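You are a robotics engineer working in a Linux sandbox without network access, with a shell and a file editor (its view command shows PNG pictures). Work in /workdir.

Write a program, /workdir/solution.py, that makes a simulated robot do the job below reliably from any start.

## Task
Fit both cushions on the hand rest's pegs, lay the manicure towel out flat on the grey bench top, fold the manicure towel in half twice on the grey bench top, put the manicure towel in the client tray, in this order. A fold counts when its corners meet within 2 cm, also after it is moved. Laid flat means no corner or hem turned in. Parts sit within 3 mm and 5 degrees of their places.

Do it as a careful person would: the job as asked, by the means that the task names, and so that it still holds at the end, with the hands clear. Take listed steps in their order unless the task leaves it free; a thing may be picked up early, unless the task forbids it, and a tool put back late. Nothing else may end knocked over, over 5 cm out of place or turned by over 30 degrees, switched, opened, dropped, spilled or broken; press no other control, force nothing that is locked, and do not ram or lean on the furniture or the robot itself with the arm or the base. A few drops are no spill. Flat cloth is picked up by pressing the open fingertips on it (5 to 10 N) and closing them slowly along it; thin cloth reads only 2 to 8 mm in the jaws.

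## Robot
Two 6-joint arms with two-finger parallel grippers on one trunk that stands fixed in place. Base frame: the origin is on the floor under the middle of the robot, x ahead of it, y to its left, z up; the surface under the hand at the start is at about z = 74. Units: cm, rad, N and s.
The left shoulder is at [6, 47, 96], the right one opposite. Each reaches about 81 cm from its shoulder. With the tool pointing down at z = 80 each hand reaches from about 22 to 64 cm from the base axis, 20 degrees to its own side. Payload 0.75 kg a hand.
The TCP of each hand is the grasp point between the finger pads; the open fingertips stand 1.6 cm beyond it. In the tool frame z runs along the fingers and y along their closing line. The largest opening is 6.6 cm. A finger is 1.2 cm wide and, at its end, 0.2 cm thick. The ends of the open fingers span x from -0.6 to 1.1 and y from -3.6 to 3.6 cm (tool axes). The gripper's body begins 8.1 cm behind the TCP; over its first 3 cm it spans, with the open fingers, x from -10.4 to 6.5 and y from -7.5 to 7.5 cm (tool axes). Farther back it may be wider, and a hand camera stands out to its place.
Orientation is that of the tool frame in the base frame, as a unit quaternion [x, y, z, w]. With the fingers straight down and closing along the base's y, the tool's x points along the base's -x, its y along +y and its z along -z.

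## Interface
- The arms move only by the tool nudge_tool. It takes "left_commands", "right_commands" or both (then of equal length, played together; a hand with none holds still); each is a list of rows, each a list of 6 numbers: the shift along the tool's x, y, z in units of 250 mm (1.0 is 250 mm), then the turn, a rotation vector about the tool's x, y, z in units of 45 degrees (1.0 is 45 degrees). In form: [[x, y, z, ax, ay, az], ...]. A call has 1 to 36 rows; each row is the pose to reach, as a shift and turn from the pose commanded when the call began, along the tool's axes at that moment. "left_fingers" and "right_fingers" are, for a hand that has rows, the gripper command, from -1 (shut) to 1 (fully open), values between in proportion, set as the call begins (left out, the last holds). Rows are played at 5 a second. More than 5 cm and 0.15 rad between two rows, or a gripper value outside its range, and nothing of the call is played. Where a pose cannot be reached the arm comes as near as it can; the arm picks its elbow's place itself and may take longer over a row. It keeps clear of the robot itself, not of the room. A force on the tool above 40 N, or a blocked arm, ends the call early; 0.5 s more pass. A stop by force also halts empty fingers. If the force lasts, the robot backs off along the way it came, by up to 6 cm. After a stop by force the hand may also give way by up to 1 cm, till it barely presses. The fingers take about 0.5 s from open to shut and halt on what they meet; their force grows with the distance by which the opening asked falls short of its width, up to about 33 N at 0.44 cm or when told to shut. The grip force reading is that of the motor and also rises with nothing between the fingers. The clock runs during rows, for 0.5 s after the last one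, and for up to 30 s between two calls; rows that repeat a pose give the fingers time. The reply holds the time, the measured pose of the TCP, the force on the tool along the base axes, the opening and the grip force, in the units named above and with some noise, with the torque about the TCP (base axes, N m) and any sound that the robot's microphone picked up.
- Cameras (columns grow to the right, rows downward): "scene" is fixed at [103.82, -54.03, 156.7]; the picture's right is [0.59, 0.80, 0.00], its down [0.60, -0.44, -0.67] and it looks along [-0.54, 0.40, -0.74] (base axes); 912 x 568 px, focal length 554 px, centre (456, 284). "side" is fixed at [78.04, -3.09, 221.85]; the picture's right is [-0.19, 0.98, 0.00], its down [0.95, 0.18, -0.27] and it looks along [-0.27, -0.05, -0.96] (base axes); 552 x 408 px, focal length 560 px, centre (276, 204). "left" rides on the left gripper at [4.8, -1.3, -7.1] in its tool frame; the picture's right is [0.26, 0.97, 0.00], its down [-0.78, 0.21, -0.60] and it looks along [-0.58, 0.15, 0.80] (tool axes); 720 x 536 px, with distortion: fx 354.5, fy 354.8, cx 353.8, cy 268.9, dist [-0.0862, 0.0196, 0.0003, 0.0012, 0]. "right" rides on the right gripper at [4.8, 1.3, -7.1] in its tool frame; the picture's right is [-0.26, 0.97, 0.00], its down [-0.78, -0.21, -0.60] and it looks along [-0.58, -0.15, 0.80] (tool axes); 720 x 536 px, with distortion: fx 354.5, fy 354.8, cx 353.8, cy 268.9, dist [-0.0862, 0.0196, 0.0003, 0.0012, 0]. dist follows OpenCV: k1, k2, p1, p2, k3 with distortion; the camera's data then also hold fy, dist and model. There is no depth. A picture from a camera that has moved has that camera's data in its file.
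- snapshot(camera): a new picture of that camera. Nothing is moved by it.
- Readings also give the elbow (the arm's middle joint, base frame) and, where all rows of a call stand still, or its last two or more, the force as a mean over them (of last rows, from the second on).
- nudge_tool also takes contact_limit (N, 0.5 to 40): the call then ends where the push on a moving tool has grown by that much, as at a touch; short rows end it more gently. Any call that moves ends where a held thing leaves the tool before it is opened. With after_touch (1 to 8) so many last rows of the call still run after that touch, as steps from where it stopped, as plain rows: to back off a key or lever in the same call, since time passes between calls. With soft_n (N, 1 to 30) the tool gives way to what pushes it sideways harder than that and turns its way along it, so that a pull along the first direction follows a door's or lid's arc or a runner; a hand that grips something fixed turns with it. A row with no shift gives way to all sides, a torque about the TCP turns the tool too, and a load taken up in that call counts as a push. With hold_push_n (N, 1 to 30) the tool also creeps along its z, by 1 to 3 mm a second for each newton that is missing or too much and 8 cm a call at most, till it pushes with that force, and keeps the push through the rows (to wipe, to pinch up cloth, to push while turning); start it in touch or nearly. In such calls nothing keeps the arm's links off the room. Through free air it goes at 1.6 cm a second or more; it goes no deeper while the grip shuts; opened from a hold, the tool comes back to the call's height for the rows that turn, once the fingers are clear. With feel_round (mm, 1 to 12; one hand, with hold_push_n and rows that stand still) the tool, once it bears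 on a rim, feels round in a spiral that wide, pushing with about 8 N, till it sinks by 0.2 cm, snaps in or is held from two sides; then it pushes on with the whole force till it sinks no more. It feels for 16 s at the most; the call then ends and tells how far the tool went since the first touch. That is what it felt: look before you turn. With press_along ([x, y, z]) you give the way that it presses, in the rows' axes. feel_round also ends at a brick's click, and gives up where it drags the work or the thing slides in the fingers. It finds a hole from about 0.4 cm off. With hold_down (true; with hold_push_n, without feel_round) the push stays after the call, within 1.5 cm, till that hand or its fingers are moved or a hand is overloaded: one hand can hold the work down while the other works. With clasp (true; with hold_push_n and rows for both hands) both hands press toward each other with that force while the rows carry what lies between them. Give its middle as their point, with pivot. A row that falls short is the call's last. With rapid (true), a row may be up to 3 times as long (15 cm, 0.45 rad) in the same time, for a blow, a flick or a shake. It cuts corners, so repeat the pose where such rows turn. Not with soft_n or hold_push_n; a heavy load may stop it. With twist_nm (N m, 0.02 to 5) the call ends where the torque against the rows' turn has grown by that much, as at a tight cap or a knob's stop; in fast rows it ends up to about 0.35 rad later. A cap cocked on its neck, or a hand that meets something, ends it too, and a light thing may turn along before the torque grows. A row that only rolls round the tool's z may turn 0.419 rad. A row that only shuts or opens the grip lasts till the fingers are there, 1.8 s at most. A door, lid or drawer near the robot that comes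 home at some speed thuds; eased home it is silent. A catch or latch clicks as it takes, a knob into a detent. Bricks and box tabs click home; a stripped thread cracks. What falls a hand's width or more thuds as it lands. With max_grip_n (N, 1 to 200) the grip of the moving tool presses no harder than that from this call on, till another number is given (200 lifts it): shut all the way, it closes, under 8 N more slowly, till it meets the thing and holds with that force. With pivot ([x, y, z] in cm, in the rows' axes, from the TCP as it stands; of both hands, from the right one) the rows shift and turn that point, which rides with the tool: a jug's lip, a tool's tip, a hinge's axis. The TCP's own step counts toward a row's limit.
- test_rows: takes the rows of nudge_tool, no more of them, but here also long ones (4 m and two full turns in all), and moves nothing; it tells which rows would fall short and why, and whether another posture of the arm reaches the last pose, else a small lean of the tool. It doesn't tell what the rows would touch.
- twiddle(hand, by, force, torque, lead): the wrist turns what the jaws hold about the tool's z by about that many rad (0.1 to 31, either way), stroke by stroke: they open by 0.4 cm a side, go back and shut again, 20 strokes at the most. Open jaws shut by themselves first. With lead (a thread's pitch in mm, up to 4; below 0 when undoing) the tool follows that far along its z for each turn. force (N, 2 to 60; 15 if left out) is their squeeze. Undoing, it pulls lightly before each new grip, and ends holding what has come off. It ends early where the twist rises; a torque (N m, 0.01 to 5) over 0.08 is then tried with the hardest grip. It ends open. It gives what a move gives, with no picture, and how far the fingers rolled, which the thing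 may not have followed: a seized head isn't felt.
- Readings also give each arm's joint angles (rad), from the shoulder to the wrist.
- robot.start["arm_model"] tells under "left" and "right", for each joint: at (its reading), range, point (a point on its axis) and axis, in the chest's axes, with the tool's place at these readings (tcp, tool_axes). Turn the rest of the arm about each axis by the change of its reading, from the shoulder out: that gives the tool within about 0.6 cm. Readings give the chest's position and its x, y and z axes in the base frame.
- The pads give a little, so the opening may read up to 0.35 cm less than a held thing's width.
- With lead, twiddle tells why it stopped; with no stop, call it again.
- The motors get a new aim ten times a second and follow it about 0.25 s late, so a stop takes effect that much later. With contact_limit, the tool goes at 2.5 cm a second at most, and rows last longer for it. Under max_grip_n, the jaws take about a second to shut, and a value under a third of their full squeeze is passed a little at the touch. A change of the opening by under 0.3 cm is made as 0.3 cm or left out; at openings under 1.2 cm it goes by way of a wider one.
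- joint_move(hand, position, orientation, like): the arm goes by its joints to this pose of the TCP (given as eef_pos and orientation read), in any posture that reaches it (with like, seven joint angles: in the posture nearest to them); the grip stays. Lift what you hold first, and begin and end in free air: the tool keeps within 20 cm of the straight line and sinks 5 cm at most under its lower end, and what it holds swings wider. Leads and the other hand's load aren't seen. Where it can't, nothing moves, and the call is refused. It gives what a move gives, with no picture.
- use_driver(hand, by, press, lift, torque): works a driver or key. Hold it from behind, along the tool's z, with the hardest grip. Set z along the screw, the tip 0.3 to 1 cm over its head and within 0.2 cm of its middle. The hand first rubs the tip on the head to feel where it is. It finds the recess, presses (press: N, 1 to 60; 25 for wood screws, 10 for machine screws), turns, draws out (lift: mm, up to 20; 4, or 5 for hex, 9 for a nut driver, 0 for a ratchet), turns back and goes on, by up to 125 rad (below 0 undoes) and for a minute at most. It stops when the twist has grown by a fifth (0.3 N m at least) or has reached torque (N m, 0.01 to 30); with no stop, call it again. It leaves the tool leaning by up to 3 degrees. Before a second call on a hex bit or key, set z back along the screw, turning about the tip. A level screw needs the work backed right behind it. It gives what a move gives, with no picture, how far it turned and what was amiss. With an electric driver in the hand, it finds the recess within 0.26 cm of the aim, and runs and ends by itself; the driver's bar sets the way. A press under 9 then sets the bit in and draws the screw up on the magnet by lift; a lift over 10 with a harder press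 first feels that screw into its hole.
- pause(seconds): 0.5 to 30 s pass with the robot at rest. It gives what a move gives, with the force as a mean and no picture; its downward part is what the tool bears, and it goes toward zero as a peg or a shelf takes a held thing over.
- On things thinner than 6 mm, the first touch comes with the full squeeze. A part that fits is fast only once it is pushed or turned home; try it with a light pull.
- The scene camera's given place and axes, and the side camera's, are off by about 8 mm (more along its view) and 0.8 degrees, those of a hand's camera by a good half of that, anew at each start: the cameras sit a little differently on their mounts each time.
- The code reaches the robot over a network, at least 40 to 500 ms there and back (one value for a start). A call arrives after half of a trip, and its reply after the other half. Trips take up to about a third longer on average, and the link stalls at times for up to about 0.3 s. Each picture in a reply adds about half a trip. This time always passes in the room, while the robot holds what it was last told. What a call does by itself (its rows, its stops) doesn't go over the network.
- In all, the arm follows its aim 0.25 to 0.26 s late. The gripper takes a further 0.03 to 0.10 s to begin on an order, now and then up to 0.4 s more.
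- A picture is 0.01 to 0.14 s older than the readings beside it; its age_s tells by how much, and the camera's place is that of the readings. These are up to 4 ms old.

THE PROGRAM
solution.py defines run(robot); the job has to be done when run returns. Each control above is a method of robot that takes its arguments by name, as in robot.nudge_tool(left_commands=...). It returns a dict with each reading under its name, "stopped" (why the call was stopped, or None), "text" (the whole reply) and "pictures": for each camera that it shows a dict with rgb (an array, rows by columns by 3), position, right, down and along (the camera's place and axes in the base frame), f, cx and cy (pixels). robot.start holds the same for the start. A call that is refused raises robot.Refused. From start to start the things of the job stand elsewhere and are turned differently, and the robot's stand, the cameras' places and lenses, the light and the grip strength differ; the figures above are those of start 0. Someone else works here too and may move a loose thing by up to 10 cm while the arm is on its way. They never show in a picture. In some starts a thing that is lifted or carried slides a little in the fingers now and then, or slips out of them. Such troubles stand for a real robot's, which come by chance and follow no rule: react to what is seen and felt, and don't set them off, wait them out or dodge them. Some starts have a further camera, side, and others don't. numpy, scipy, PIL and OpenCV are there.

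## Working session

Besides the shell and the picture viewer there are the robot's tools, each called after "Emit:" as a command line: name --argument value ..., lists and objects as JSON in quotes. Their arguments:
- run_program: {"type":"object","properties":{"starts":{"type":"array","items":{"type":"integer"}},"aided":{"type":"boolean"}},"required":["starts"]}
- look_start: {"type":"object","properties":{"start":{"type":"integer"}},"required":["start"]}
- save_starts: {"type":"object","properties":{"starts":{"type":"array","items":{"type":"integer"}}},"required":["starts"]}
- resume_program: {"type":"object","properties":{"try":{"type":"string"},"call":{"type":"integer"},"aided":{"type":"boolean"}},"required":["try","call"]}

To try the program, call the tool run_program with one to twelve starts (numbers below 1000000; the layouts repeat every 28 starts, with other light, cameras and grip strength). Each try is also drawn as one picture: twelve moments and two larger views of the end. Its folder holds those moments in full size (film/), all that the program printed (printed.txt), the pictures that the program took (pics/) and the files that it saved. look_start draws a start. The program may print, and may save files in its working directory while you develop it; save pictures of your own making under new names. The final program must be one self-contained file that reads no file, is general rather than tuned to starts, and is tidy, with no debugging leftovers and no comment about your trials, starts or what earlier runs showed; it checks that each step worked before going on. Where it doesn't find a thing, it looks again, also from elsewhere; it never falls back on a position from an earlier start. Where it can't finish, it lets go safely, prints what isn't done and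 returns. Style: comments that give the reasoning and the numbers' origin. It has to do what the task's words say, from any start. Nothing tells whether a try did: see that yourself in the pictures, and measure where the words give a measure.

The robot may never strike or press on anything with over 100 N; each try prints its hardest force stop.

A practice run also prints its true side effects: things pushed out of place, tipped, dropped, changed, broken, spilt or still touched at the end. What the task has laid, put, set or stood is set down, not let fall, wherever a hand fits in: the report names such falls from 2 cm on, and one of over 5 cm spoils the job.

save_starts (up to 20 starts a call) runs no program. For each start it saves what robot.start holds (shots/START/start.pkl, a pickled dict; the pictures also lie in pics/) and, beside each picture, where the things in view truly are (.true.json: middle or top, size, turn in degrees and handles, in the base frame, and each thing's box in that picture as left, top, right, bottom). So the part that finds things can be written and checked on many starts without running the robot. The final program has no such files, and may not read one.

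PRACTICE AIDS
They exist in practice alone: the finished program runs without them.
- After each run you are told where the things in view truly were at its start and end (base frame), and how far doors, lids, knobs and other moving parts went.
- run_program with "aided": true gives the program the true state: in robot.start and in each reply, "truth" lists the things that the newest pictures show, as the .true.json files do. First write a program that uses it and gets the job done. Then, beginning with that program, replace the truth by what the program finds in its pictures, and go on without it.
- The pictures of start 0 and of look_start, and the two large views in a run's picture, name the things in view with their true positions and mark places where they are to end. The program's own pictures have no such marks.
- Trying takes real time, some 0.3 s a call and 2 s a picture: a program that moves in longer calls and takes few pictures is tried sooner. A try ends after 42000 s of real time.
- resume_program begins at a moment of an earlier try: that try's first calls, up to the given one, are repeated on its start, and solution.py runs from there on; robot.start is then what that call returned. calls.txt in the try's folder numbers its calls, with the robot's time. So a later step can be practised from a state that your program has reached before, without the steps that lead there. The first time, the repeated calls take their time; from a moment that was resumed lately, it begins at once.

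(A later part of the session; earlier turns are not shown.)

```bash
cd /workdir && cat src/40_vision.py src/50_rig.py
```

```text
# ---------------------------------------------------------------- pictures

# A colour's excess over grey as a weighted sum of red, green and blue.  It is linear, so
# its half-way point across a blurred edge is the edge itself.
TINTS = {"cushion": (-0.6, 1.0, -0.4), "brass": (0.5, 0.5, -1.0), "towel": (0.4, -1.0, 0.6)}
DARK = 58       # fingers and deep shadows stay under this brightness; the bench is over 100
WORK_AREA = grid(np.arange(36, 70), np.arange(-60, 40), [BENCH_Z])  # mostly bare bench


def camera_pose(picture):
    axes = np.array([picture["right"], picture["down"], picture["along"]]).T
    return Pose(np.array(picture["position"], float), Rotation.from_matrix(axes).as_matrix())


class View:
    """One picture with its lens, its pose and its colours balanced on the grey bench."""

    def __init__(self, camera, picture, grey=None):
        self.camera = camera
        self.given = self.pose = camera_pose(picture)
        self.focal = np.array([picture["f"], picture.get("fy", picture["f"])])
        self.centre = np.array([picture["cx"], picture["cy"]])
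        self.dist = np.array(picture.get("dist", np.zeros(5)), float)
        rgb = np.asarray(picture["rgb"], np.float32)
        self.size = np.array(rgb.shape[1::-1])
        self.grey = self.bench_colour(rgb) if grey is None else grey
        self.rgb = rgb / self.grey
        smooth = cv2.GaussianBlur(self.rgb, (0, 0), 1.0)
        self.brightness = smooth.mean(-1)
        # Log ratios to green do not change with shade; the 6 calms the noise in the dark.
        logs = np.log(smooth + 6)
        self.red, self.blue = logs[..., 0] - logs[..., 1], logs[..., 2] - logs[..., 1]

    def bench_colour(self, rgb):
        pixels, seen = self.pixels(WORK_AREA)
        u, v = pixels[seen].round().astype(int).T
        colours = cv2.GaussianBlur(rgb, (0, 0), 1.5)[v, u]
        colours = colours[colours.mean(1) > DARK]
        if len(colours) < 100:
            return np.ones(3, np.float32)
        return np.median(colours / colours.mean(1, keepdims=True), 0)

    def distort(self, ideal):
        k1, k2, p1, p2, k3 = self.dist
        x, y = ideal[..., 0], ideal[..., 1]
        r2 = np.minimum(x * x + y * y, 4)
        gain = 1 + r2 * (k1 + r2 * (k2 + r2 * k3))
        return np.stack([x * gain + 2 * p1 * x * y + p2 * (r2 + 2 * x * x),
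                         y * gain + p1 * (r2 + 2 * y * y) + 2 * p2 * x * y], -1)

    def ideal(self, pixels):
        """Pixels as x/z and y/z of their rays, free of distortion."""
        seen = (np.asarray(pixels, float) - self.centre) / self.focal
        ideal = seen.copy()
        for _ in range(8):
            ideal += seen - self.distort(ideal)
        return ideal

    def pixels(self, points):
        """Where points show, and whether that is inside the picture."""
        local = self.pose.inverse().apply(points)
        pixels = self.distort(local[..., :2] / np.maximum(local[..., 2:], 1e-3))
        pixels = pixels * self.focal + self.centre
        return pixels, (local[..., 2] > 0) & ((pixels >= 1) & (pixels < self.size - 2)).all(-1)

    def rays(self, pixels):
        ideal = self.ideal(pixels)
        return np.concatenate([ideal, np.ones_like(ideal[..., :1])], -1) @ self.pose.R.T

    def on_plane(self, pixels, height):
        """x and y of what pixels show, if it lies at a height over the bench."""
        rays = self.rays(pixels)
        drop = (BENCH_Z + height - self.pose.p[2]) / np.minimum(rays[..., 2:], -1e-3)
        return (self.pose.p + rays * drop)[..., :2]

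    def mask(self, kind):
        """Pixels of one material; the bounds lie about half way from grey to its colour.

        As (red, blue) the towel is near (0.2, 0.33), a cushion (-0.29, -0.18), brass
        (0.25, -0.72) and the wooden floor (0.16, -0.26).
        """
        if kind == "towel":
            found = (self.red + self.blue > 0.22) & (self.blue > 0.1)
        elif kind == "cushion":
            found = (self.red < -0.08) & (self.blue < -0.03) & (self.red + self.blue < -0.16)
            found &= self.red < 0.6 * self.blue
        else:
            found = self.blue + 0.6 * self.red < -0.27
        return cv2.morphologyEx(found.astype(np.uint8), cv2.MORPH_OPEN, np.ones((3, 3), np.uint8))

    def contours(self, kind):
        found = cv2.findContours(self.mask(kind), cv2.RETR_EXTERNAL, cv2.CHAIN_APPROX_NONE)[0]
        return [c[:, 0].astype(float) for c in found if len(c) >= 30]

    def outline(self, kind, contour):
        """A contour moved onto the colour edge, and which of its points are true edges.

        Points next to a finger, a deep shadow or the picture's border are not.
        """
        tint = cv2.GaussianBlur(self.rgb @ np.float32(TINTS[kind]), (0, 0), 0.7)
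        points, outward = snap_to_edge(contour, tint)
        true = sample(self.brightness, points + 5 * outward) > DARK
        return points, true & ((contour > 4) & (contour < self.size - 5)).all(1)

    def edge_points(self, kind, contours, hiding=None):
        """Up to about 200 true edge points of some contours, in ideal coordinates.

        Points next to a material that may be hiding this one are left out.
        """
        outlines = [self.outline(kind, contour) for contour in contours]
        points = np.concatenate([np.zeros((0, 2))] + [p[true] for p, true in outlines])
        if hiding:
            points = points[sample(cv2.dilate(self.mask(hiding), np.ones((17, 17))), points) == 0]
        return self.ideal(points[::1 + len(points) // 200])


def sample(image, pixels):
    return map_coordinates(image, [pixels[..., 1], pixels[..., 0]], order=1, mode="nearest")


def snap_to_edge(contour, image):
    """Contour points moved to where the image falls off outward, and that outward direction."""
    points = gaussian_filter1d(contour, 1.5, axis=0, mode="wrap")
    along = unit(np.roll(points, -2, 0) - np.roll(points, 2, 0))
    outward = np.c_[-along[:, 1], along[:, 0]]
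    steps = np.arange(-5, 5.1, 0.5)
    middles = (steps[1:] + steps[:-1]) / 2
    profile = sample(image, points[:, None] + steps[:, None] * outward[:, None])
    fall = np.maximum(-np.diff(profile), 0) * np.exp(-(middles / 4) ** 2)
    fall = np.maximum(fall - 0.4 * fall.max(1, keepdims=True), 0)
    offset = (fall * middles).sum(1) / (fall.sum(1) + 1e-9)
    return points + offset[:, None] * outward, outward


def fingertip_shape():
    """The last 3.6 cm of both open fingers in the tool frame, as fitted to their outline."""
    return [np.r_[grid([-0.14, 0.86], side * (MAX_OPENING / 2 + np.array([0, 0.18])), [1.6]),
                  grid([-1.37, 1.58], side * (MAX_OPENING / 2 + np.array([0.33, 1.72])), [-2.0])]
            for side in (-1, 1)]


def rest_shape():
    """Plate and legs as boxes; the legs stand 3 mm lower than the plate, on 1 mm of felt."""
    length, width = REST_HALF
    legs = [grid([end * (length - 0.55), end * length], [-width, width], [0.1, PLATE_TOP - 0.3])
            for end in (-1, 1)]
    return [grid([-length, length], [-2.66, 2.66], [PLATE_TOP - 0.45, PLATE_TOP])] + legs


def cushion_shape():
    """A box with rounded corners and a domed top, as fitted to its outline."""
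    half, height, corner, top, foot = np.array([4.27, 2.56]), 3.86, 0.92, 1.44, 0.26
    quarter = np.linspace(0, np.pi / 2, 5)
    rings = [(top * (1 - np.cos(a)), height - top * (1 - np.sin(a))) for a in quarter]
    rings += [(0, foot), (foot, 0)]
    points = [np.r_[sign * (half - corner + (corner - inset) * direction(a)), z]
              for inset, z in rings for a in quarter for sign in grid([-1, 1], [-1, 1])]
    return [np.array(points)]


FINGERTIP_SHAPE, REST_SHAPE, CUSHION_SHAPE = fingertip_shape(), rest_shape(), cushion_shape()


def outline_misfit(shape, in_camera, points, scale):
    """Distances, in hand-camera pixels, of edge points from the outline of convex parts."""
    distances = []
    for part in shape:
        local = in_camera.apply(part)
        distances.append(hull_distance(local[:, :2] / np.maximum(local[:, 2:], 0.5), points))
    distances = 355 * np.array(distances)
    if scale > 2:
        return distances.min(0)
    # Close to the fit any part's edge will do: a leg's face can mirror the bench and vanish.
    return distances[np.abs(distances).argmin(0), np.arange(len(points))]


# ---------------------------------------------------------------- moving and looking

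# Spreads of what the readings get wrong.  The tool lies 2 to 6 degrees off, mostly through
# the wrist's joints; the cameras' figures are the given ones.
JOINT_PRIOR = (np.radians([0, 0, 0, 0, 0, 0, 0.7, 0]),
               np.radians([1.2, 0.8, 1.0, 2.5, 2.0, 1.7, 0.6, 0.6]))
HAND_CAMERA_PRIOR = (0, np.array([0.25, 0.25, 0.45, 0.005, 0.005, 0.005]))
FIXED_CAMERA_PRIOR = (0, np.array([0.5, 0.5, 0.9, 0.009, 0.009, 0.009]))
PLACE_PRIOR = np.array([5.0, 5.0, 0.5])


class Rig:
    """The robot in true poses: readings and cameras corrected by what the pictures show."""

    def __init__(self, robot):
        self.robot = robot
        self.arms = {hand: Arm(hand, robot.start) for hand in HANDS}
        self.fixed_cameras = [c for c in robot.start["pictures"] if c not in HANDS]
        self.priors, self.sightings, self.greys = {}, [], {}
        for hand in HANDS:
            self.priors[hand + " joints"] = JOINT_PRIOR
            self.priors[hand] = HAND_CAMERA_PRIOR
        self.priors.update({camera: FIXED_CAMERA_PRIOR for camera in self.fixed_cameras})
        self.values = {name: mean + 0 * spread for name, (mean, spread) in self.priors.items()}
        self.first_views = [self.view(*item) for item in robot.start["pictures"].items()]

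    # -- cameras

    def camera_at(self, view):
        """The names of the values that a view's true pose depends on, and that function."""
        name, given = view.camera, view.given
        if name not in HANDS:
            return [name], lambda values: given @ small_pose(values[name])
        arm = self.arms[name]
        q = arm.joints(given @ arm.mount.inverse())

        def pose(values):
            tool = arm.pose_at(q + arm.joint_errors(q, values[name + " joints"]))
            return tool @ arm.mount @ small_pose(values[name])
        return [name, name + " joints"], pose

    def place_view(self, view):
        view.pose = self.camera_at(view)[1](self.values)
        return view

    def view(self, camera, picture):
        view = View(camera, picture, self.greys.get(camera))
        self.greys[camera] = view.grey
        return self.place_view(view)

    def look(self, camera):
        return self.view(camera, self.robot.snapshot(camera=camera)["pictures"][camera])

    def add_thing(self, name, place):
        self.values[name] = np.array(place, float)
        self.priors[name] = (self.values[name].copy(), PLACE_PRIOR)

    def sighting(self, view, name, shape, points):
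        """The fit's term for edge points of a thing that stands on the bench."""
        names, camera = self.camera_at(view)
        return names + [name], lambda values, scale: outline_misfit(
            shape, camera(values).inverse() @ flat_pose(values[name]), points, scale)

    def refit(self, scales=(25, 8, 2, 1)):
        robust_fit(self.sightings, self.values, self.priors, scales)

    # -- poses

    def pose(self, hand):
        arm = self.arms[hand]
        return arm.true_pose(arm.read, self.values[hand + " joints"])

    def tips(self, hand):
        return self.pose(hand).apply(TIP)

    def aim(self, hand):
        """Where a hand's next move begins: where it is, or where it presses toward."""
        arm = self.arms[hand]
        read = arm.pose_at(arm.aim) if arm.pressing else arm.read
        return arm.true_pose(read, self.values[hand + " joints"])

    def gaze(self, hand, target, heading, lean, distance):
        """The tool pose whose camera sees a point in the gap between the open fingers."""
        axes, mount = tool_axes(heading, lean), self.arms[hand].mount
        return Pose(target - axes @ (mount.p + distance * mount.R[:, 2]), axes)

    # -- moves

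    def play(self, paths, grips=None, pressing=False, **options):
        """Follow equally long lists of true poses; False if a force stopped it."""
        length = len(next(iter(paths.values())))
        for first in range(0, length, MAX_ROWS):
            call = {hand + "_commands": self.rows(hand, path[first:first + MAX_ROWS])
                    for hand, path in paths.items()}
            reply = self.send(call, grips if first == 0 else None, options)
            if reply["stopped"]:
                return False
            for hand in paths:
                self.arms[hand].pressing = pressing
        return True

    def rows(self, hand, path):
        """Rows for true poses, each joint led by its friction in the way that it turns."""
        arm, errors = self.arms[hand], self.values[hand + " joints"]
        if not arm.pressing:
            arm.aim = arm.joints(arm.read)
        to_rows = arm.pose_at(arm.aim + arm.lag).inverse()
        rows = []
        for pose in path:
            q = arm.joints(pose)
            q = q - arm.joint_errors(q, errors)
            arm.lag = np.clip(arm.lag + 8 * (q - arm.aim), -FRICTION, FRICTION)
            arm.aim = q
            step = to_rows @ arm.pose_at(q + arm.lag)
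            rows.append(np.r_[step.p / 25, rotvec(step.R) / (np.pi / 4)].tolist())
        return rows

    def send(self, call, grips, options):
        for hand, opening in (grips or {}).items():
            call[hand + "_fingers"] = float(np.clip(2 * opening / MAX_OPENING - 1, -1, 1))
        try:
            reply = self.robot.nudge_tool(**call, **options)
        except self.robot.Refused as refusal:
            raise Failed(f"a move was refused: {refusal}") from refusal
        for arm in self.arms.values():
            arm.update(reply)
            if reply["stopped"] and arm.name + "_commands" in call:
                # A stop sets the command to where the tool is.
                arm.pressing, arm.lag = False, np.zeros(6)
        return reply

    def hold(self, hands, rows, grips=None, **options):
        """Keep the command as it is for some rows, to let fingers or cloth come to rest."""
        return self.send({hand + "_commands": [[0.0] * 6] * rows for hand in hands}, grips, options)

    def grip(self, hand, opening, **options):
        self.hold([hand], 2, {hand: opening}, **options)

    def paths(self, routes, speed):
        """Rows along each hand's list of poses, in step, starting and ending gently."""
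        routes = {hand: [self.aim(hand)] + list(route) for hand, route in routes.items()}
        legs = np.max([[max(norm(b.p - a.p) / min(speed, ROW_SHIFT),
                            norm(rotvec(a.R.T @ b.R)) / ROW_TURN, 1e-3)
                        for a, b in zip(route, route[1:])] for route in routes.values()], axis=0)
        ends = np.r_[0, np.cumsum(legs)]
        count = int(np.ceil(ends[-1])) + 2 * (ends[-1] > 2)
        pace = np.minimum(np.minimum(np.arange(1, count + 1), np.arange(count, 0, -1)) / 3, 1)
        marks = np.interp(ends[-1] * np.cumsum(pace) / pace.sum(), ends, np.arange(len(ends)))
        index = np.minimum(marks.astype(int), len(legs) - 1)
        return {hand: [route[i].towards(route[i + 1], mark - i) for i, mark in zip(index, marks)]
                for hand, route in routes.items()}

    def follow(self, routes, speed=ROW_SHIFT, **options):
        """Straight lines through lists of poses, at `speed` cm a row."""
        if not self.play(self.paths(routes, speed), **options):
            raise Failed("a move was stopped by a force")

    def move(self, hand, *poses, **options):
        self.follow({hand: poses}, **options)

    def travel(self, goals, **options):
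        """Through free air, turning the way that the joints' ranges allow."""
        routes = {}
        for hand, goal in goals.items():
            arm, start = self.arms[hand], self.aim(hand)
            q0, q1 = arm.joints(start), arm.joints(goal)
            routes[hand] = []
            for share in np.linspace(0, 1, 7)[1:]:
                by_joints = arm.pose_at(q0 + share * (q1 - q0))
                straight = Pose(start.p + share * (goal.p - start.p), by_joints.R)
                routes[hand].append(straight if arm.ease(straight) > 0 else by_joints)
        self.follow(routes, **options)

    def settle(self, hand, pose, within=0.1):
        """Go to a pose in free air and take out what friction leaves of the way.

        The height may be three times as far off: the shoulder has the most friction.
        """
        for _ in range(6):
            if norm((self.pose(hand).p - pose.p) / [1, 1, 3]) < within:
                return
            self.move(hand, pose, speed=1.5)

    def rise(self, hands, height, **options):
        """Straight up until the fingertips are at least this high over the bench."""
        lifts = {hand: BENCH_Z + height - self.aim(hand).apply(TIP)[2] for hand in hands}
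        routes = {hand: [self.aim(hand).shifted(lift * UP)]
                  for hand, lift in lifts.items() if lift > 0.3}
        if routes:
            self.follow(routes, **options)

    def park(self, hands=HANDS):
        """Out of the way on the hand's own side, open, above everything on the bench."""
        self.rise(hands, 14)
        self.travel({hand: tip_pose([30, 36 * side(hand), BENCH_Z + 24], tool_axes(0))
                     for hand in hands}, grips={hand: MAX_OPENING for hand in hands})


def side(hand):
    return 1 if hand == "left" else -1


def other(hand):
    return "right" if hand == "left" else "left"


def hand_points(opening):
    """Points on the fingers and on the underside of the gripper's body (given), tool frame."""
    points = [grid(np.linspace(-10.4, 6.5, 8), np.linspace(-7.5, 7.5, 7), [-8.1])]
    for z in np.linspace(1.6, -6.5, 7):
        back = 1.6 - z      # the taper of the fingertips, carried on
        outer = opening / 2 + 0.18 + 0.43 * back
        points.append(grid([-0.14 - 0.34 * back, 0.86 + 0.2 * back], [-outer, outer], [z]))
    return np.concatenate(points)


def clearance(pose, opening, obstacles):
    """The least distance from a hand to boxes, each given by its place, half sizes and height."""
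    points = pose.apply(hand_points(opening))
    return min([10.0] + [box_distance(flat_pose(place).inverse().apply(points), [*half, height]).min()
                         for place, half, height in obstacles])
```

```bash
cd /workdir && cat src/60_survey.py src/70_cushions.py
```

```text
# ---------------------------------------------------------------- finding things

SEARCH_AREA = (np.array([18.0, -75.0]), np.array([75.0, 62.0]))    # what the hands can reach


def blobs(view, kind, height):
    """Patches of a material in the search area: contour, its place on the bench and area."""
    found = []
    for contour in view.contours(kind):
        points = view.on_plane(contour, height)
        if ((points > SEARCH_AREA[0] - 5) & (points < SEARCH_AREA[1] + 5)).all():
            found.append((contour, points, cv2.contourArea(points.astype(np.float32))))
    return found


def oblong(points):
    """Place (x, y, yaw of the long side) and size of the smallest rectangle round points."""
    middle, size, degrees = cv2.minAreaRect(np.asarray(points, np.float32))
    yaw = np.radians(degrees) + (np.pi / 2 if size[1] > size[0] else 0)
    return np.array([*middle, wrap(yaw, np.pi)]), np.array(sorted(size, reverse=True))


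def views_from_anywhere(rig):
    """The fixed cameras' views, then hand cameras' views from place after place."""
    for camera in rig.fixed_cameras:
        yield rig.look(camera)
    for x, y in ((42, 25), (42, -25), (50, 8), (50, -8), (50, 40), (50, -45)):
        hand = "left" if y > 0 else "right"
        rig.park([other(hand)])
        rig.rise([hand], 14)
        heading = angle_of(np.array([x, y]) - rig.arms[hand].shoulder[:2]) / 2
        rig.travel({hand: rig.gaze(hand, at_height((x, y), 0), heading, -0.1, 36)},
                   grips={hand: MAX_OPENING})
        yield rig.look(hand)


def spot_rest(view):
    """A rough place of the hand rest from one view that shows most of it, or None."""
    for _, points, area in sorted(blobs(view, "brass", PLATE_TOP - 0.5), key=lambda b: -b[2]):
        place, size = oblong(points)
        if area > 55 and 14 < size[0] < 25 and size[1] < 13:
            return place
    return None


def rest_edges(rig, view):
    """Edge points of the brass near the rest's place, but for those next to a cushion."""
    middle = rig.values["rest"][:2]
    contours = [contour for contour, points, area in blobs(view, "brass", PLATE_TOP - 0.5)
                if norm(points.mean(0) - middle) < 13 and area > 1]
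    return view.edge_points("brass", contours, hiding="cushion")


def sight_rest(rig, view):
    """Add what a view shows of the rest's outline to the calibration."""
    points = rest_edges(rig, view)
    if len(points) > 30:
        rig.sightings.append(rig.sighting(view, "rest", REST_SHAPE, points))
    return len(points) > 30


def rest_misfit(rig, view):
    """How many pixels the rest's outline in a view lies from where it is expected."""
    points = rest_edges(rig, view)
    if len(points) < 20:
        return np.inf
    return np.percentile(np.abs(rig.sighting(view, "rest", REST_SHAPE, points)[1](rig.values, 2)), 65)


def track_rest(rig, views):
    """Fit the rest's place anew, for it stands loose."""
    edges = [(view, rest_edges(rig, view)) for view in views]
    terms = [rig.sighting(view, "rest", REST_SHAPE, points) for view, points in edges if len(points) > 30]
    before = rig.values["rest"]  # DEBUG
    robust_fit(terms, rig.values, {"rest": (rig.values["rest"], PLACE_PRIOR)}, (25, 8, 2, 1))
    log("track", rig.values["rest"] - before, [rest_misfit(rig, view) for view in views])  # DEBUG
    if min(rest_misfit(rig, view) for view in views) > 4:
        raise Failed("the hand rest is not where it was")


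def sight_fingertips(rig, hand, views):
    """Add the open fingertips' outline, which tells how the camera sits on the hand.

    The fingers are dark in every view, shadows only in some.
    """
    view, mount = views[0], rig.arms[hand].mount
    brightest = np.max([v.brightness for v in views], axis=0)
    local = mount.inverse().apply(grid([TIP[0]], [-MAX_OPENING / 2, MAX_OPENING / 2], [TIP[2]]))
    tips = local[:, :2] / local[:, 2:] * view.focal + view.centre
    contours = cv2.findContours((brightest < 90).astype(np.uint8), cv2.RETR_EXTERNAL,
                                cv2.CHAIN_APPROX_NONE)[0]
    points = np.concatenate([snap_to_edge(c[:, 0].astype(float), -brightest)[0]
                             for c in contours if len(c) > 300])
    points = view.ideal(points[norm(points[:, None] - tips).min(1) < 90][::3])
    rig.sightings.append(([hand], lambda values, scale: outline_misfit(
        FINGERTIP_SHAPE, (mount @ small_pose(values[hand])).inverse(), points, 5)))


def seat_frame(rig):
    """The rest's middle on the plate, and the heading along it away from the left arm."""
    x, y, yaw = rig.values["rest"]
    away = angle_of(np.array([x, y]) - rig.arms["left"].shoulder[:2])
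    return at_height((x, y), PLATE_TOP), away + wrap(yaw - away, np.pi)


def study_rest(rig, hand, stations):
    """Look at the rest from (heading, lean in degrees, distance), as near to that as is easy."""
    arm, views = rig.arms[hand], []
    for heading, lean, distance in stations:
        middle = at_height(rig.values["rest"][:2], PLATE_TOP)
        poses = (rig.gaze(hand, middle, heading, np.radians(lean + more), distance + 0.4 * more)
                 for more in range(0, 40, 5))
        pose = next((p for p in poses if arm.ease(p) > 0.4 and p.apply(TIP)[2] > BENCH_Z + 11
                     and p.p[0] > 24), None)
        if pose is None:
            continue
        rig.travel({hand: pose})
        views.append(rig.look(hand))
        if sight_rest(rig, views[-1]) and len(views) == 1:
            rig.refit((25, 8))
    if len(views) < 3:
        raise Failed(f"the {hand} hand cannot get a view of the hand rest")
    return views


def calibrate(rig):
    """Find the rest, and fit the errors of both arms and all cameras to its known outline."""
    place = next((p for p in map(spot_rest, rig.first_views) if p is not None), None)
    if place is None:
        place = next((p for p in map(spot_rest, views_from_anywhere(rig)) if p is not None), None)
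    if place is None:
        raise Failed("the hand rest is not to be seen")
    rig.add_thing("rest", place)
    rig.park(["right"])
    along = seat_frame(rig)[1]
    # Views from all round tell the wrist's errors from the camera's; the last ones are in the
    # posture that fits the cushions, where the errors matter most.
    stations = [(90, 0, 28), (135, 0, 28), (170, 0, 25), (90, 20, 30), (60, -18, 27),
                (0, 0, 25), (-30, 5, 25), (0, 20, 24)]
    views = study_rest(rig, "left", [(along + np.radians(a), b, c) for a, b, c in stations])
    sight_fingertips(rig, "left", views + [v for v in rig.first_views if v.camera == "left"])
    rig.refit()
    for back in (8.0, 1.0):
        middle, along = seat_frame(rig)
        pose = tip_pose(middle + np.r_[-back * direction(along), 5.5], tool_axes(along, 0.35))
        if rig.arms["left"].ease(pose) > 0:
            rig.travel({"left": pose})
            sight_rest(rig, rig.look("left"))
    rig.park(["left"])
    across = angle_of(rig.values["rest"][:2] - rig.arms["right"].shoulder[:2])
    stations = [(0, 10, 38), (25, 0, 32), (0, -5, 30), (-22, 5, 34), (15, 25, 48)]
    views = study_rest(rig, "right", [(across + np.radians(a), b, c) for a, b, c in stations])
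    sight_fingertips(rig, "right", views + [v for v in rig.first_views if v.camera == "right"])
    rig.park(["right"])
    for camera in rig.fixed_cameras:
        sight_rest(rig, rig.look(camera))
    rig.refit()


# ---------------------------------------------------------------- the cushions

GRIP_HEIGHT = 1.3       # fingertips over a cushion's underside: on its straight sides
HELD_WIDTH = (3.6, 5.4)     # what the jaws read on a cushion; it gives by about 0.9
CUSHION_HALF = (CUSHION[0] / 2, CUSHION[1] / 2)
SEATS = (1, -1)         # the far one first, so that the hand need not reach over a cushion

HELD_BIAS = 0.13        # a squeezed cushion's outline puts it this much too near the camera
# The holes catch the pegs from about 1.5 mm off: aim at the middle, then on rings that far apart.
PECKS = [np.zeros(2)] * 2 + [radius * direction(2 * np.pi * (k * 3 % count) / count)
                             for radius, count in ((0.15, 7), (0.3, 10)) for k in range(count)]

# How far a pose may differ from the guess: shift, turn, and the share of the width.
STANDING = np.array([5.0, 5.0, 0.3, 0.01, 0.01, 0.5, 0.01])
HELD = np.array([0.6, 0.2, 0.3, 0.01, 0.06, 0.03, 0.2])     # it can slide and swing in the jaws
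SEATED = np.array([0.5, 0.5, 1.0, 0.05, 0.1, 0.05, 0.01])


def rest_obstacle(rig, height=PLATE_TOP + CUSHION[2]):
    return rig.values["rest"], REST_HALF, height


def seat_pose(rig, seat):
    """Where a cushion's underside belongs; seat +1 is the one farther from the left arm."""
    middle, along = seat_frame(rig)
    return Pose(middle + np.r_[seat * SEAT_OFFSET * direction(along), 0], about_z(along))


def spot_cushions(rig, view, seated):
    """Rough places of the loose cushions in a view, best seen first."""
    places = []
    for contour, points, area in sorted(blobs(view, "cushion", CUSHION[2] / 2), key=lambda b: -b[2]):
        raised = view.on_plane(contour, PLATE_TOP + CUSHION[2] / 2).mean(0)
        if area > 18 and all(norm(raised - seat_pose(rig, s).p[:2]) > 3 for s in seated):
            places.append(oblong(points)[0])
    return places


def nearest_green(view, cushion):
    """The green patch that is nearest to where a cushion would show, in a list if there is one."""
    target = tuple(view.pixels(cushion.apply([0, 0, CUSHION[2] / 2]))[0])
    contours = [c for c in view.contours("cushion") if len(c) > 100]
    return sorted(contours, key=lambda c: cv2.pointPolygonTest(c.astype(np.float32), target, True))[-1:]


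def fit_cushion_outline(view, guess, spread, others=()):
    """A cushion's pose from its outline near a guess, and the misfit in pixels.

    Edge points that may belong to other cushions, given by their poses, are left out.
    """
    points = view.edge_points("cushion", nearest_green(view, guess))
    for pose in others:
        points = points[outline_misfit(CUSHION_SHAPE, view.pose.inverse() @ pose, points, 9) > 6]
    if len(points) < 40:
        return guess, np.inf
    in_camera = view.pose.inverse() @ guess

    def misfit(values, scale):
        change = values["change"]
        shape = [CUSHION_SHAPE[0] * [1, 1 + change[6], 1]]
        return outline_misfit(shape, in_camera @ small_pose(change[:6]), points, scale)
    values = {"change": np.zeros(7)}
    robust_fit([(["change"], misfit)], values, {"change": (0, spread)}, (25, 6, 2))
    return guess @ small_pose(values["change"][:6]), np.percentile(np.abs(misfit(values, 2)), 65)


def measure_standing(view, guess):
    """The pose of the cushion that stands near a guess, whose turn may be far off."""
    guesses = [guess] + [flat_pose(oblong(view.on_plane(c, CUSHION[2] / 2))[0])
                         for c in nearest_green(view, guess)]
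    for turn in (0, np.pi / 3, -np.pi / 3):
        for start in guesses:
            pose, misfit = fit_cushion_outline(view, start @ flat_pose([0, 0, turn], 0), STANDING)
            if misfit < 2.5 and abs(pose.p[2] - BENCH_Z) < 0.8:
                return flat_pose([*pose.p[:2], angle_of(pose.R[:, 0])], pose.p[2])
    raise Failed("no upright cushion is where it was seen")


def measure_held(rig, view, held, seated):
    """The held cushion's pose in the tool frame."""
    if rig.arms["left"].opening < HELD_WIDTH[0]:
        raise Failed("the cushion has slipped out of the fingers")
    tool = rig.pose("left")
    pose, misfit = fit_cushion_outline(view, tool @ held, HELD, [seat_pose(rig, s) for s in seated])
    if misfit > 8:
        raise Failed("the cushion is not to be seen in the fingers")
    return tool.inverse() @ pose


def plan_cushion_grip(rig, cushion, seat, obstacles):
    """The grip that suits both a cushion's place and its seat: score, tool pose, held pose."""
    arm, options = rig.arms["left"], []
    for turn in (0, np.pi):
        turned = cushion @ flat_pose([0, 0, turn], 0)
        for lean in np.radians([20, 10, 30, 0, 40]):
            held = tip_pose(GRIP_HEIGHT * UP, tool_axes(0, lean)).inverse()
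            grip, seated = turned @ held.inverse(), seat_pose(rig, seat) @ held.inverse()
            ease = min(arm.ease(pose.shifted(lift * UP))
                       for pose, lift in ((grip, 0), (grip, 11), (seated, 0), (seated, 5)))
            room = clearance(grip, MAX_OPENING, obstacles)
            options.append((min(ease, 0.6) + min(room, 1.5) / 2 - 0.3 * abs(lean - 0.33)
                            - 9 * (ease < 0), grip, held))
    return max(options, key=lambda option: option[0])


def grip_cushion(rig, grip):
    """From over a cushion, come down round it and shut the jaws."""
    rig.settle("left", grip.shifted(3.0 * UP), 0.15)
    rig.move("left", grip, speed=1.0)
    rig.settle("left", grip, 0.15)
    rig.grip("left", 0)
    if not HELD_WIDTH[0] < rig.arms["left"].opening < HELD_WIDTH[1]:
        raise Failed(f"the jaws closed to {rig.arms['left'].opening} cm, not on the cushion")


def pick_cushion(rig, seat, seated):
    """Find a loose cushion, grip it and lift it a little; its pose in the tool frame."""
    places = next(filter(None, (spot_cushions(rig, v, seated) for v in views_from_anywhere(rig))), None)
    if places is None:
        raise Failed("no loose cushion is to be seen")
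    rest = rest_obstacle(rig, PLATE_TOP + (CUSHION[2] if seated else PEG_HEIGHT))
    choices = [(flat_pose(place), [rest] + [(p, CUSHION_HALF, CUSHION[2]) for p in places if p is not place])
               for place in places]
    cushion, obstacles = max(choices, key=lambda c: plan_cushion_grip(rig, c[0], seat, c[1])[0])
    rig.rise(["left"], 12)
    heading = angle_of(cushion.p - rig.arms["left"].shoulder)
    rig.travel({"left": rig.gaze("left", cushion.p + 2 * UP, heading, 0, 26)},
               grips={"left": MAX_OPENING})
    # Each look is closer than the last, and shows whether somebody has moved it meanwhile.
    for lift in (9.0, 3.4, None):
        before, cushion = cushion, measure_standing(rig.look("left"), cushion)
        score, grip, held = plan_cushion_grip(rig, cushion, seat, obstacles)
        if score < -5:
            raise Failed("the cushion is out of reach")
        if lift is not None:
            rig.travel({"left": grip.shifted(lift * UP)})
    if norm(cushion.p - before.p) > 1.5:
        raise Failed("the cushion has been moved")
    grip_cushion(rig, grip)
    rig.rise(["left"], GRIP_HEIGHT + 1.2, speed=1.0)
    return measure_held(rig, rig.look("left"), held, [])


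def peck(rig, home):
    """Lower the held cushion onto the pegs with a few newtons; whether it went over them.

    Nothing slides while it bears, so the loose rest is not dragged.
    """
    rig.settle("left", home.shifted((PEG_HEIGHT + 1.0) * UP), 0.25)
    rig.settle("left", home.shifted((PEG_HEIGHT + 0.4) * UP), 0.08)
    log("  over", rig.pose("left").p - home.p, end=" ")  # DEBUG
    rig.move("left", home.shifted(-0.2 * UP), speed=0.35, pressing=True)
    log("down", rig.pose("left").p - home.p, rig.robot.n)  # DEBUG
    return rig.pose("left").p[2] - home.p[2] < PEG_HEIGHT - 0.45


def push_on_pegs(rig, seat, held, seated):
    """Carry the held cushion over its pegs, find them and press it home."""
    # From a little before the rest the camera sees the rest's end past the cushion.
    rig.rise(["left"], PLATE_TOP + PEG_HEIGHT + GRIP_HEIGHT + 2.0)
    rig.travel({"left": (seat_pose(rig, -2) @ held.inverse()).shifted((PEG_HEIGHT + 2.0) * UP)})
    misfit = rest_misfit(rig, rig.look("left"))
    log("rest misfit", misfit)  # DEBUG
    if misfit > 10:
        raise Failed("the hand rest is not where it was")
    for count, offset in enumerate(PECKS):
        target = seat_pose(rig, seat) @ flat_pose([*(offset - [HELD_BIAS, 0]), 0], 0)
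        rig.move("left", (target @ held.inverse()).shifted((PEG_HEIGHT + 1.0) * UP), speed=1.5)
        if count % 3 == 0:
            held = measure_held(rig, rig.look("left"), held, seated)
        home = target @ held.inverse()
        if not peck(rig, home):
            continue
        # The arm gives by about 1 cm for 5 N, so this presses with some 12 N.
        rig.move("left", home.shifted(-2.5 * UP), speed=0.6, pressing=True)
        rig.move("left", home.shifted(-0.3 * UP), speed=0.6, pressing=True)
        held = measure_held(rig, rig.look("left"), held, seated)
        log("in grip", (rig.pose("left") @ held).p - target.p, "pecks", count + 1)  # DEBUG
        if (rig.pose("left") @ held).p[2] - target.p[2] < 0.5:
            return
    raise Failed("the cushion does not go onto its pegs")


def inspect_seats(rig, seats):
    """The cushions' poses on the rest, by a look along it and one from the side."""
    middle, along = seat_frame(rig)
    rig.rise(["left"], 14)
    views = []
    for heading in (along, along + np.pi / 2):
        poses = (rig.gaze("left", middle, heading, np.radians(lean), 26) for lean in (10, 20, 0, 30))
        rig.travel({"left": max(poses, key=lambda p: min(rig.arms["left"].ease(p), 0.5) - 9 * (p.p[0] < 22))})
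        views.append(rig.look("left"))
    track_rest(rig, views)
    found = {}
    for seat in seats:
        pose, misfit = fit_cushion_outline(views[-1], seat_pose(rig, seat), SEATED,
                                           [seat_pose(rig, s) for s in seats if s != seat])
        off = seat_pose(rig, seat).inverse() @ pose
        log("seat", seat, off.p, np.degrees(rotvec(off.R)), misfit)  # DEBUG
        if misfit < 4:
            found[seat] = pose
    return found


def fit_cushions(rig):
    for seat in SEATS:
        seated = SEATS[:SEATS.index(seat)]
        for _ in range(3):
            try:
                push_on_pegs(rig, seat, pick_cushion(rig, seat, seated), seated)
                rig.grip("left", MAX_OPENING)
                rig.rise(["left"], 14, speed=1.5)
                inspect_seats(rig, seated + (seat,))
                break
            except Failed as e:
                print("FAILED", e)
                if rig.arms["left"].opening < 6: raise
                rig.park(["left"])
```

```bash
cd /workdir && cat dev/h.py dev/ld.py dev/t1.py dev/a7.py dev/a6.py mont.py show_truth.py
```

```text
# dev harness
import pickle,time,base64,traceback
np.set_printoptions(precision=2,suppress=True,linewidth=200)
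class Counter:
    def __init__(s,robot,n=0,start=None):
        s.r=robot; s.n=n; s.start=start or robot.start; s.Refused=robot.Refused; s.last=robot.start; s.truth={}; s.log=[]
    def __getattr__(s,k):
        f=getattr(s.r,k)
        def g(**a):
            s.n+=1; r=f(**a); s.last=r
            if r.get('stopped') and not a.get('feel_round'): print(f'   [{s.n}] STOP',r['stopped'])
            for key in r:
                if 'out of reach' in key: print(f'   [{s.n}]',key)
            for l in r['text'].splitlines():
                if 'sound' in l or 'heard' in l: print(f'   [{s.n}]',l)
            for t in r.get('truth',[]) or []: s.truth[t['name'] if 'name' in t else str(t)[:20]]=t
            return r
        return g
_look=Rig.look
LOOKS=[]
def _look2(self,camera):
    v=_look(self,camera)
    LOOKS.append(dict(n=self.robot.n,camera=camera,pose=tuple(v.pose),given=tuple(v.given),grey=v.grey,truth=self.robot.last.get('truth'),hands={h:tuple(self.pose(h)) for h in HANDS},opening={h:self.arms[h].opening for h in HANDS}))
    pickle.dump(LOOKS,open('looks.pkl','wb'))
    return v
Rig.look=_look2
def checkpoint(rig,name,**extra):
    n=rig.robot.n
    st=dict(n=n,values=rig.values,greys=rig.greys,fixed=rig.fixed_cameras,extra=extra,
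      more={k:v for k,v in rig.__dict__.items() if k not in ('robot','arms','fixed_cameras','priors','sightings','greys','values','first_views')},
      arms={h:{k:(('P',)+tuple(v) if isinstance(v,Pose) else v) for k,v in a.__dict__.items()} for h,a in rig.arms.items()})
    pickle.dump(st,open(f'cp_{name}.pkl','wb')); print(f'== checkpoint {name} call {n}')
def restore(robot,blob):
    st=pickle.loads(base64.b64decode(blob)); rig=Rig.__new__(Rig)
    rig.robot=Counter(robot,st['n']); rig.values=st['values']; rig.greys=st['greys']; rig.fixed_cameras=st['fixed']; rig.priors={}; rig.sightings=[]; rig.arms={}
    rig.__dict__.update(st['more'])
    for h,d in st['arms'].items():
        a=Arm.__new__(Arm); a.__dict__.update({k:(Pose(*v[1:]) if isinstance(v,tuple) and len(v) and isinstance(v[0],str) else v) for k,v in d.items()}); rig.arms[h]=a
    return rig,st['extra']
def show_cal(rig):
    for k,v in rig.values.items(): print(k,np.degrees(v) if 'joints' in k else (np.r_[v[:3],np.degrees(v[3:])] if len(v)==6 else np.r_[v[:2],np.degrees(v[2])]),end='; ')
    print('res',np.array([np.median(abs(f(rig.values,1))) for _,f in rig.sightings]))
_LOG=open('log.txt','w')
def log(*a): print(*a,file=_LOG,flush=True)
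def things(rig,name): return [t for t in (rig.robot.last.get('truth') or []) if t['name']==name]
import sys,pickle,glob,json,os,time
for _f in sorted(glob.glob('/workdir/src/[1-9]*.py')): exec(compile(open(_f).read(),_f,'exec'))
np.set_printoptions(precision=2,suppress=True,linewidth=200)
from mont import montage
def load(f):
    p=json.load(open(f[:-4]+'.json')); p['rgb']=cv2.imread(f)[...,::-1].copy(); return p
def start(s): return pickle.load(open(f'/workdir/shots/{s}/start.pkl','rb'))
def truth(s):
    T=[]
    for f in glob.glob(f'/workdir/shots/{s}/pics/*.true.json'):
        for t in json.load(open(f))['things']:
            t.pop('box',None)
            if t not in T: T.append(t)
    return T
def bgr(v,g=1): return np.clip(v.rgb*g,0,255).astype(np.uint8)[...,::-1].copy()
def dots(im,u,c,r=1):
    for x in np.atleast_2d(u): 
        if np.all(abs(x)<1e4): cv2.circle(im,tuple(np.round(x).astype(int)),r,c,-1)

def load_run(run,cp='cal'):
    st=pickle.load(open(f'{run}/cp_{cp}.pkl','rb')); rig=Rig.__new__(Rig)
    rig.values=st['values']; rig.greys=st['greys']; rig.fixed_cameras=st['fixed']; rig.priors={}; rig.sightings=[]; rig.arms={}
    rig.__dict__.update(st['more'])
    for h,d in st['arms'].items():
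        a=Arm.__new__(Arm); a.__dict__.update({k:(Pose(*v[1:]) if isinstance(v,tuple) and len(v) and isinstance(v[0],str) else v) for k,v in d.items()}); rig.arms[h]=a
    L=pickle.load(open(f'{run}/looks.pkl','rb'))
    fs=sorted((f for f in glob.glob(f'{run}/pics/*.png') if '/000_' not in f),key=lambda f:int(os.path.basename(f).split('_')[0]))
    for l,f in zip(L,fs[-len(L):]): l['file']=f
    return rig,L
def log(*a): pass
def draw(im,view,shape,pose,c):
    for part in shape:
        h=cv2.convexHull((lambda l:(l[:,:2]/np.maximum(l[:,2:],.5)))((view.pose.inverse()@pose).apply(part)).astype(np.float32))[:,0]
        h=np.concatenate([np.linspace(a,b,12) for a,b in zip(h,np.roll(h,-1,0))])
        u=view.distort(h)*view.focal+view.centre
        cv2.polylines(im,[np.round(u*8).astype(np.int32)],True,c,1,cv2.LINE_AA,3)
def run(robot):
    rig=Rig(Counter(robot))
    calibrate(rig); show_cal(rig); checkpoint(rig,'cal')
    fit_cushions(rig)
    rig.park(); checkpoint(rig,'cush')
from ld import *
def replay(run,s,verbose=True):
    class R: pass
    r=R(); r.start=start(s)
    for c in list(r.start['pictures']): r.start['pictures'][c]=load(f'{run}/pics/000_{c}.png')
    rig=Rig(r); _,L=load_run(run)
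    place=next(p for p in map(spot_rest,rig.first_views) if p is not None); rig.add_thing('rest',place); print('spot',place)
    views=[]
    for l in L[:8]:
        views.append(rig.view('left',load(l['file']))); sight_rest(rig,views[-1])
        if len(views)==1: rig.refit((25,8)); print('first',rig.values['rest'])
    sight_fingertips(rig,'left',views)
    return rig
if __name__=='__main__':
    rig=replay('runs/011_start7',7)
    for sc in (25,25,25,25,8,8,8,2,1):
        robust_fit(rig.sightings,rig.values,rig.priors,(sc,),rounds=3); print(sc,rig.values['rest'],np.degrees(rig.values['left joints']),np.array([np.percentile(abs(f(rig.values,sc)),85) for _,f in rig.sightings]).round(0))
from ld import *
run=sys.argv[1]; rig,L=load_run(run); ims=[]
for l in L[:int(sys.argv[2])]:
    v=rig.view(l['camera'],load(l['file'])); im=bgr(v,1.2)
    draw(im,v,REST_SHAPE,flat_pose(rig.values['rest']),(255,0,0)); dots(im,v.distort(rest_edges(rig,v))*v.focal+v.centre,(0,0,255))
    r=[t for t in (l['truth'] or []) if t['name']=='hand rest']; print(l['n'],r and (r[0]['centre'],r[0]['yaw']),end=' ')
    cv2.imwrite(f'v/o{len(ims)}.png',im[:400,130:630]); ims.append(f'v/o{len(ims)}.png')
montage(ims,5,380,'v/a.png')
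import cv2,numpy as np,sys
def montage(files,cols,w,out,labels=None):
    ims=[]
    for i,f in enumerate(files):
        im=cv2.imread(f) if isinstance(f,str) else f
        h=int(im.shape[0]*w/im.shape[1]); im=cv2.resize(im,(w,h),interpolation=cv2.INTER_AREA if w<im.shape[1] else cv2.INTER_CUBIC)
        cv2.putText(im,str(labels[i] if labels else i),(5,18),0,0.55,(0,255,255),2)
        ims.append(im)
    H=max(i.shape[0] for i in ims)
    ims=[np.pad(i,((0,H-i.shape[0]),(0,0),(0,0))) for i in ims]
    while len(ims)%cols: ims.append(np.zeros_like(ims[0]))
    cv2.imwrite(out,np.vstack([np.hstack(ims[i:i+cols]) for i in range(0,len(ims),cols)]))
if __name__=='__main__':
    import os
    montage(sys.argv[4:],int(sys.argv[2]),int(sys.argv[3]),sys.argv[1],[os.path.basename(f)[:-4] for f in sys.argv[4:]])
import json,pickle,sys
for s in range(40):
    try: d=pickle.load(open(f'shots/{s}/start.pkl','rb'))
    except: continue
    t=json.load(open(f'shots/{s}/pics/000_scene.true.json'))['things']
    print('---',s,list(d['pictures']),'scene',d['pictures']['scene']['position'], 'L',d['left_eef_pos'],'R',d['right_eef_pos'], d['chest position'])
    for o in t:
        if o['name']=='manicure towel': print('   towel',o['centre'],o['top_z'],o['lies_open'],o['own_corners'])
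        else: print('   ',o['name'],o.get('centre',o.get('top')),o['size'],o['yaw'],o.get('tilt'))
```

```bash
cd /workdir && python3 dev/a7.py && python3 dev/a6.py runs/011_start7 10
```

```text
spot [44.63 24.69  1.55]
first [44.23 26.12  1.63]
25 [43.54 26.71  1.61] [-0.06  0.01  0.22  0.63  0.59  1.13  0.67 -0.05] [ 2.  2.  7.  5.  4.  6. 10. 26.  5.]
25 [43.49 26.79  1.61] [-0.06  0.01  0.25  0.64  0.66  1.08  0.67 -0.05] [ 3.  2.  7.  5.  4.  6. 10. 26.  5.]
25 [43.54 26.71  1.61] [-0.06  0.01  0.22  0.63  0.6   1.12  0.67 -0.05] [ 2.  2.  7.  5.  4.  6. 10. 26.  5.]
25 [43.49 26.79  1.61] [-0.06  0.01  0.25  0.64  0.66  1.08  0.67 -0.05] [ 3.  2.  7.  5.  4.  6. 10. 26.  5.]
8 [43.42 26.59  1.6 ] [-0.05 -0.27  0.52  0.5   0.36  2.12  0.57 -0.1 ] [ 3.  2.  4.  4.  4.  8. 10. 25.  1.]
8 [43.42 26.59  1.6 ] [-0.07 -0.26  0.52  0.5   0.37  2.12  0.57 -0.11] [ 3.  2.  4.  4.  4.  8. 10. 25.  1.]
8 [43.42 26.6   1.6 ] [-0.05 -0.27  0.52  0.5   0.36  2.12  0.57 -0.1 ] [ 3.  2.  4.  4.  4.  8.  9. 25.  1.]
2 [43.36 26.26  1.59] [-0.04 -1.13  1.56  0.16 -0.54  3.    0.75  0.19] [ 2.  1.  2.  4.  4.  4.  9. 23.  0.]
1 [43.24 26.16  1.59] [-0.03 -1.67  2.35 -0.07 -1.11  3.27  1.01  0.36] [ 2.  1.  2.  4.  5.  4. 10. 22.  0.]
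3 ([44.0, 24.5, 77.1], -90.0) 5 ([44.0, 24.5, 77.1], -90.0) 7 ([44.0, 24.5, 77.1], -90.0) 9 ([44.0, 24.5, 77.1], -90.0) 11 ([44.0, 24.5, 77.1], -90.0) 13 ([44.0, 24.5, 77.1], -90.0) 15 ([44.0, 24.5, 77.1], -90.0) 17 ([44.0, 24.5, 77.1], -90.0) 19 ([44.0, 24.5, 77.1], -90.0) 21 ([44.0, 24.5, 77.1], -90.0) 
```

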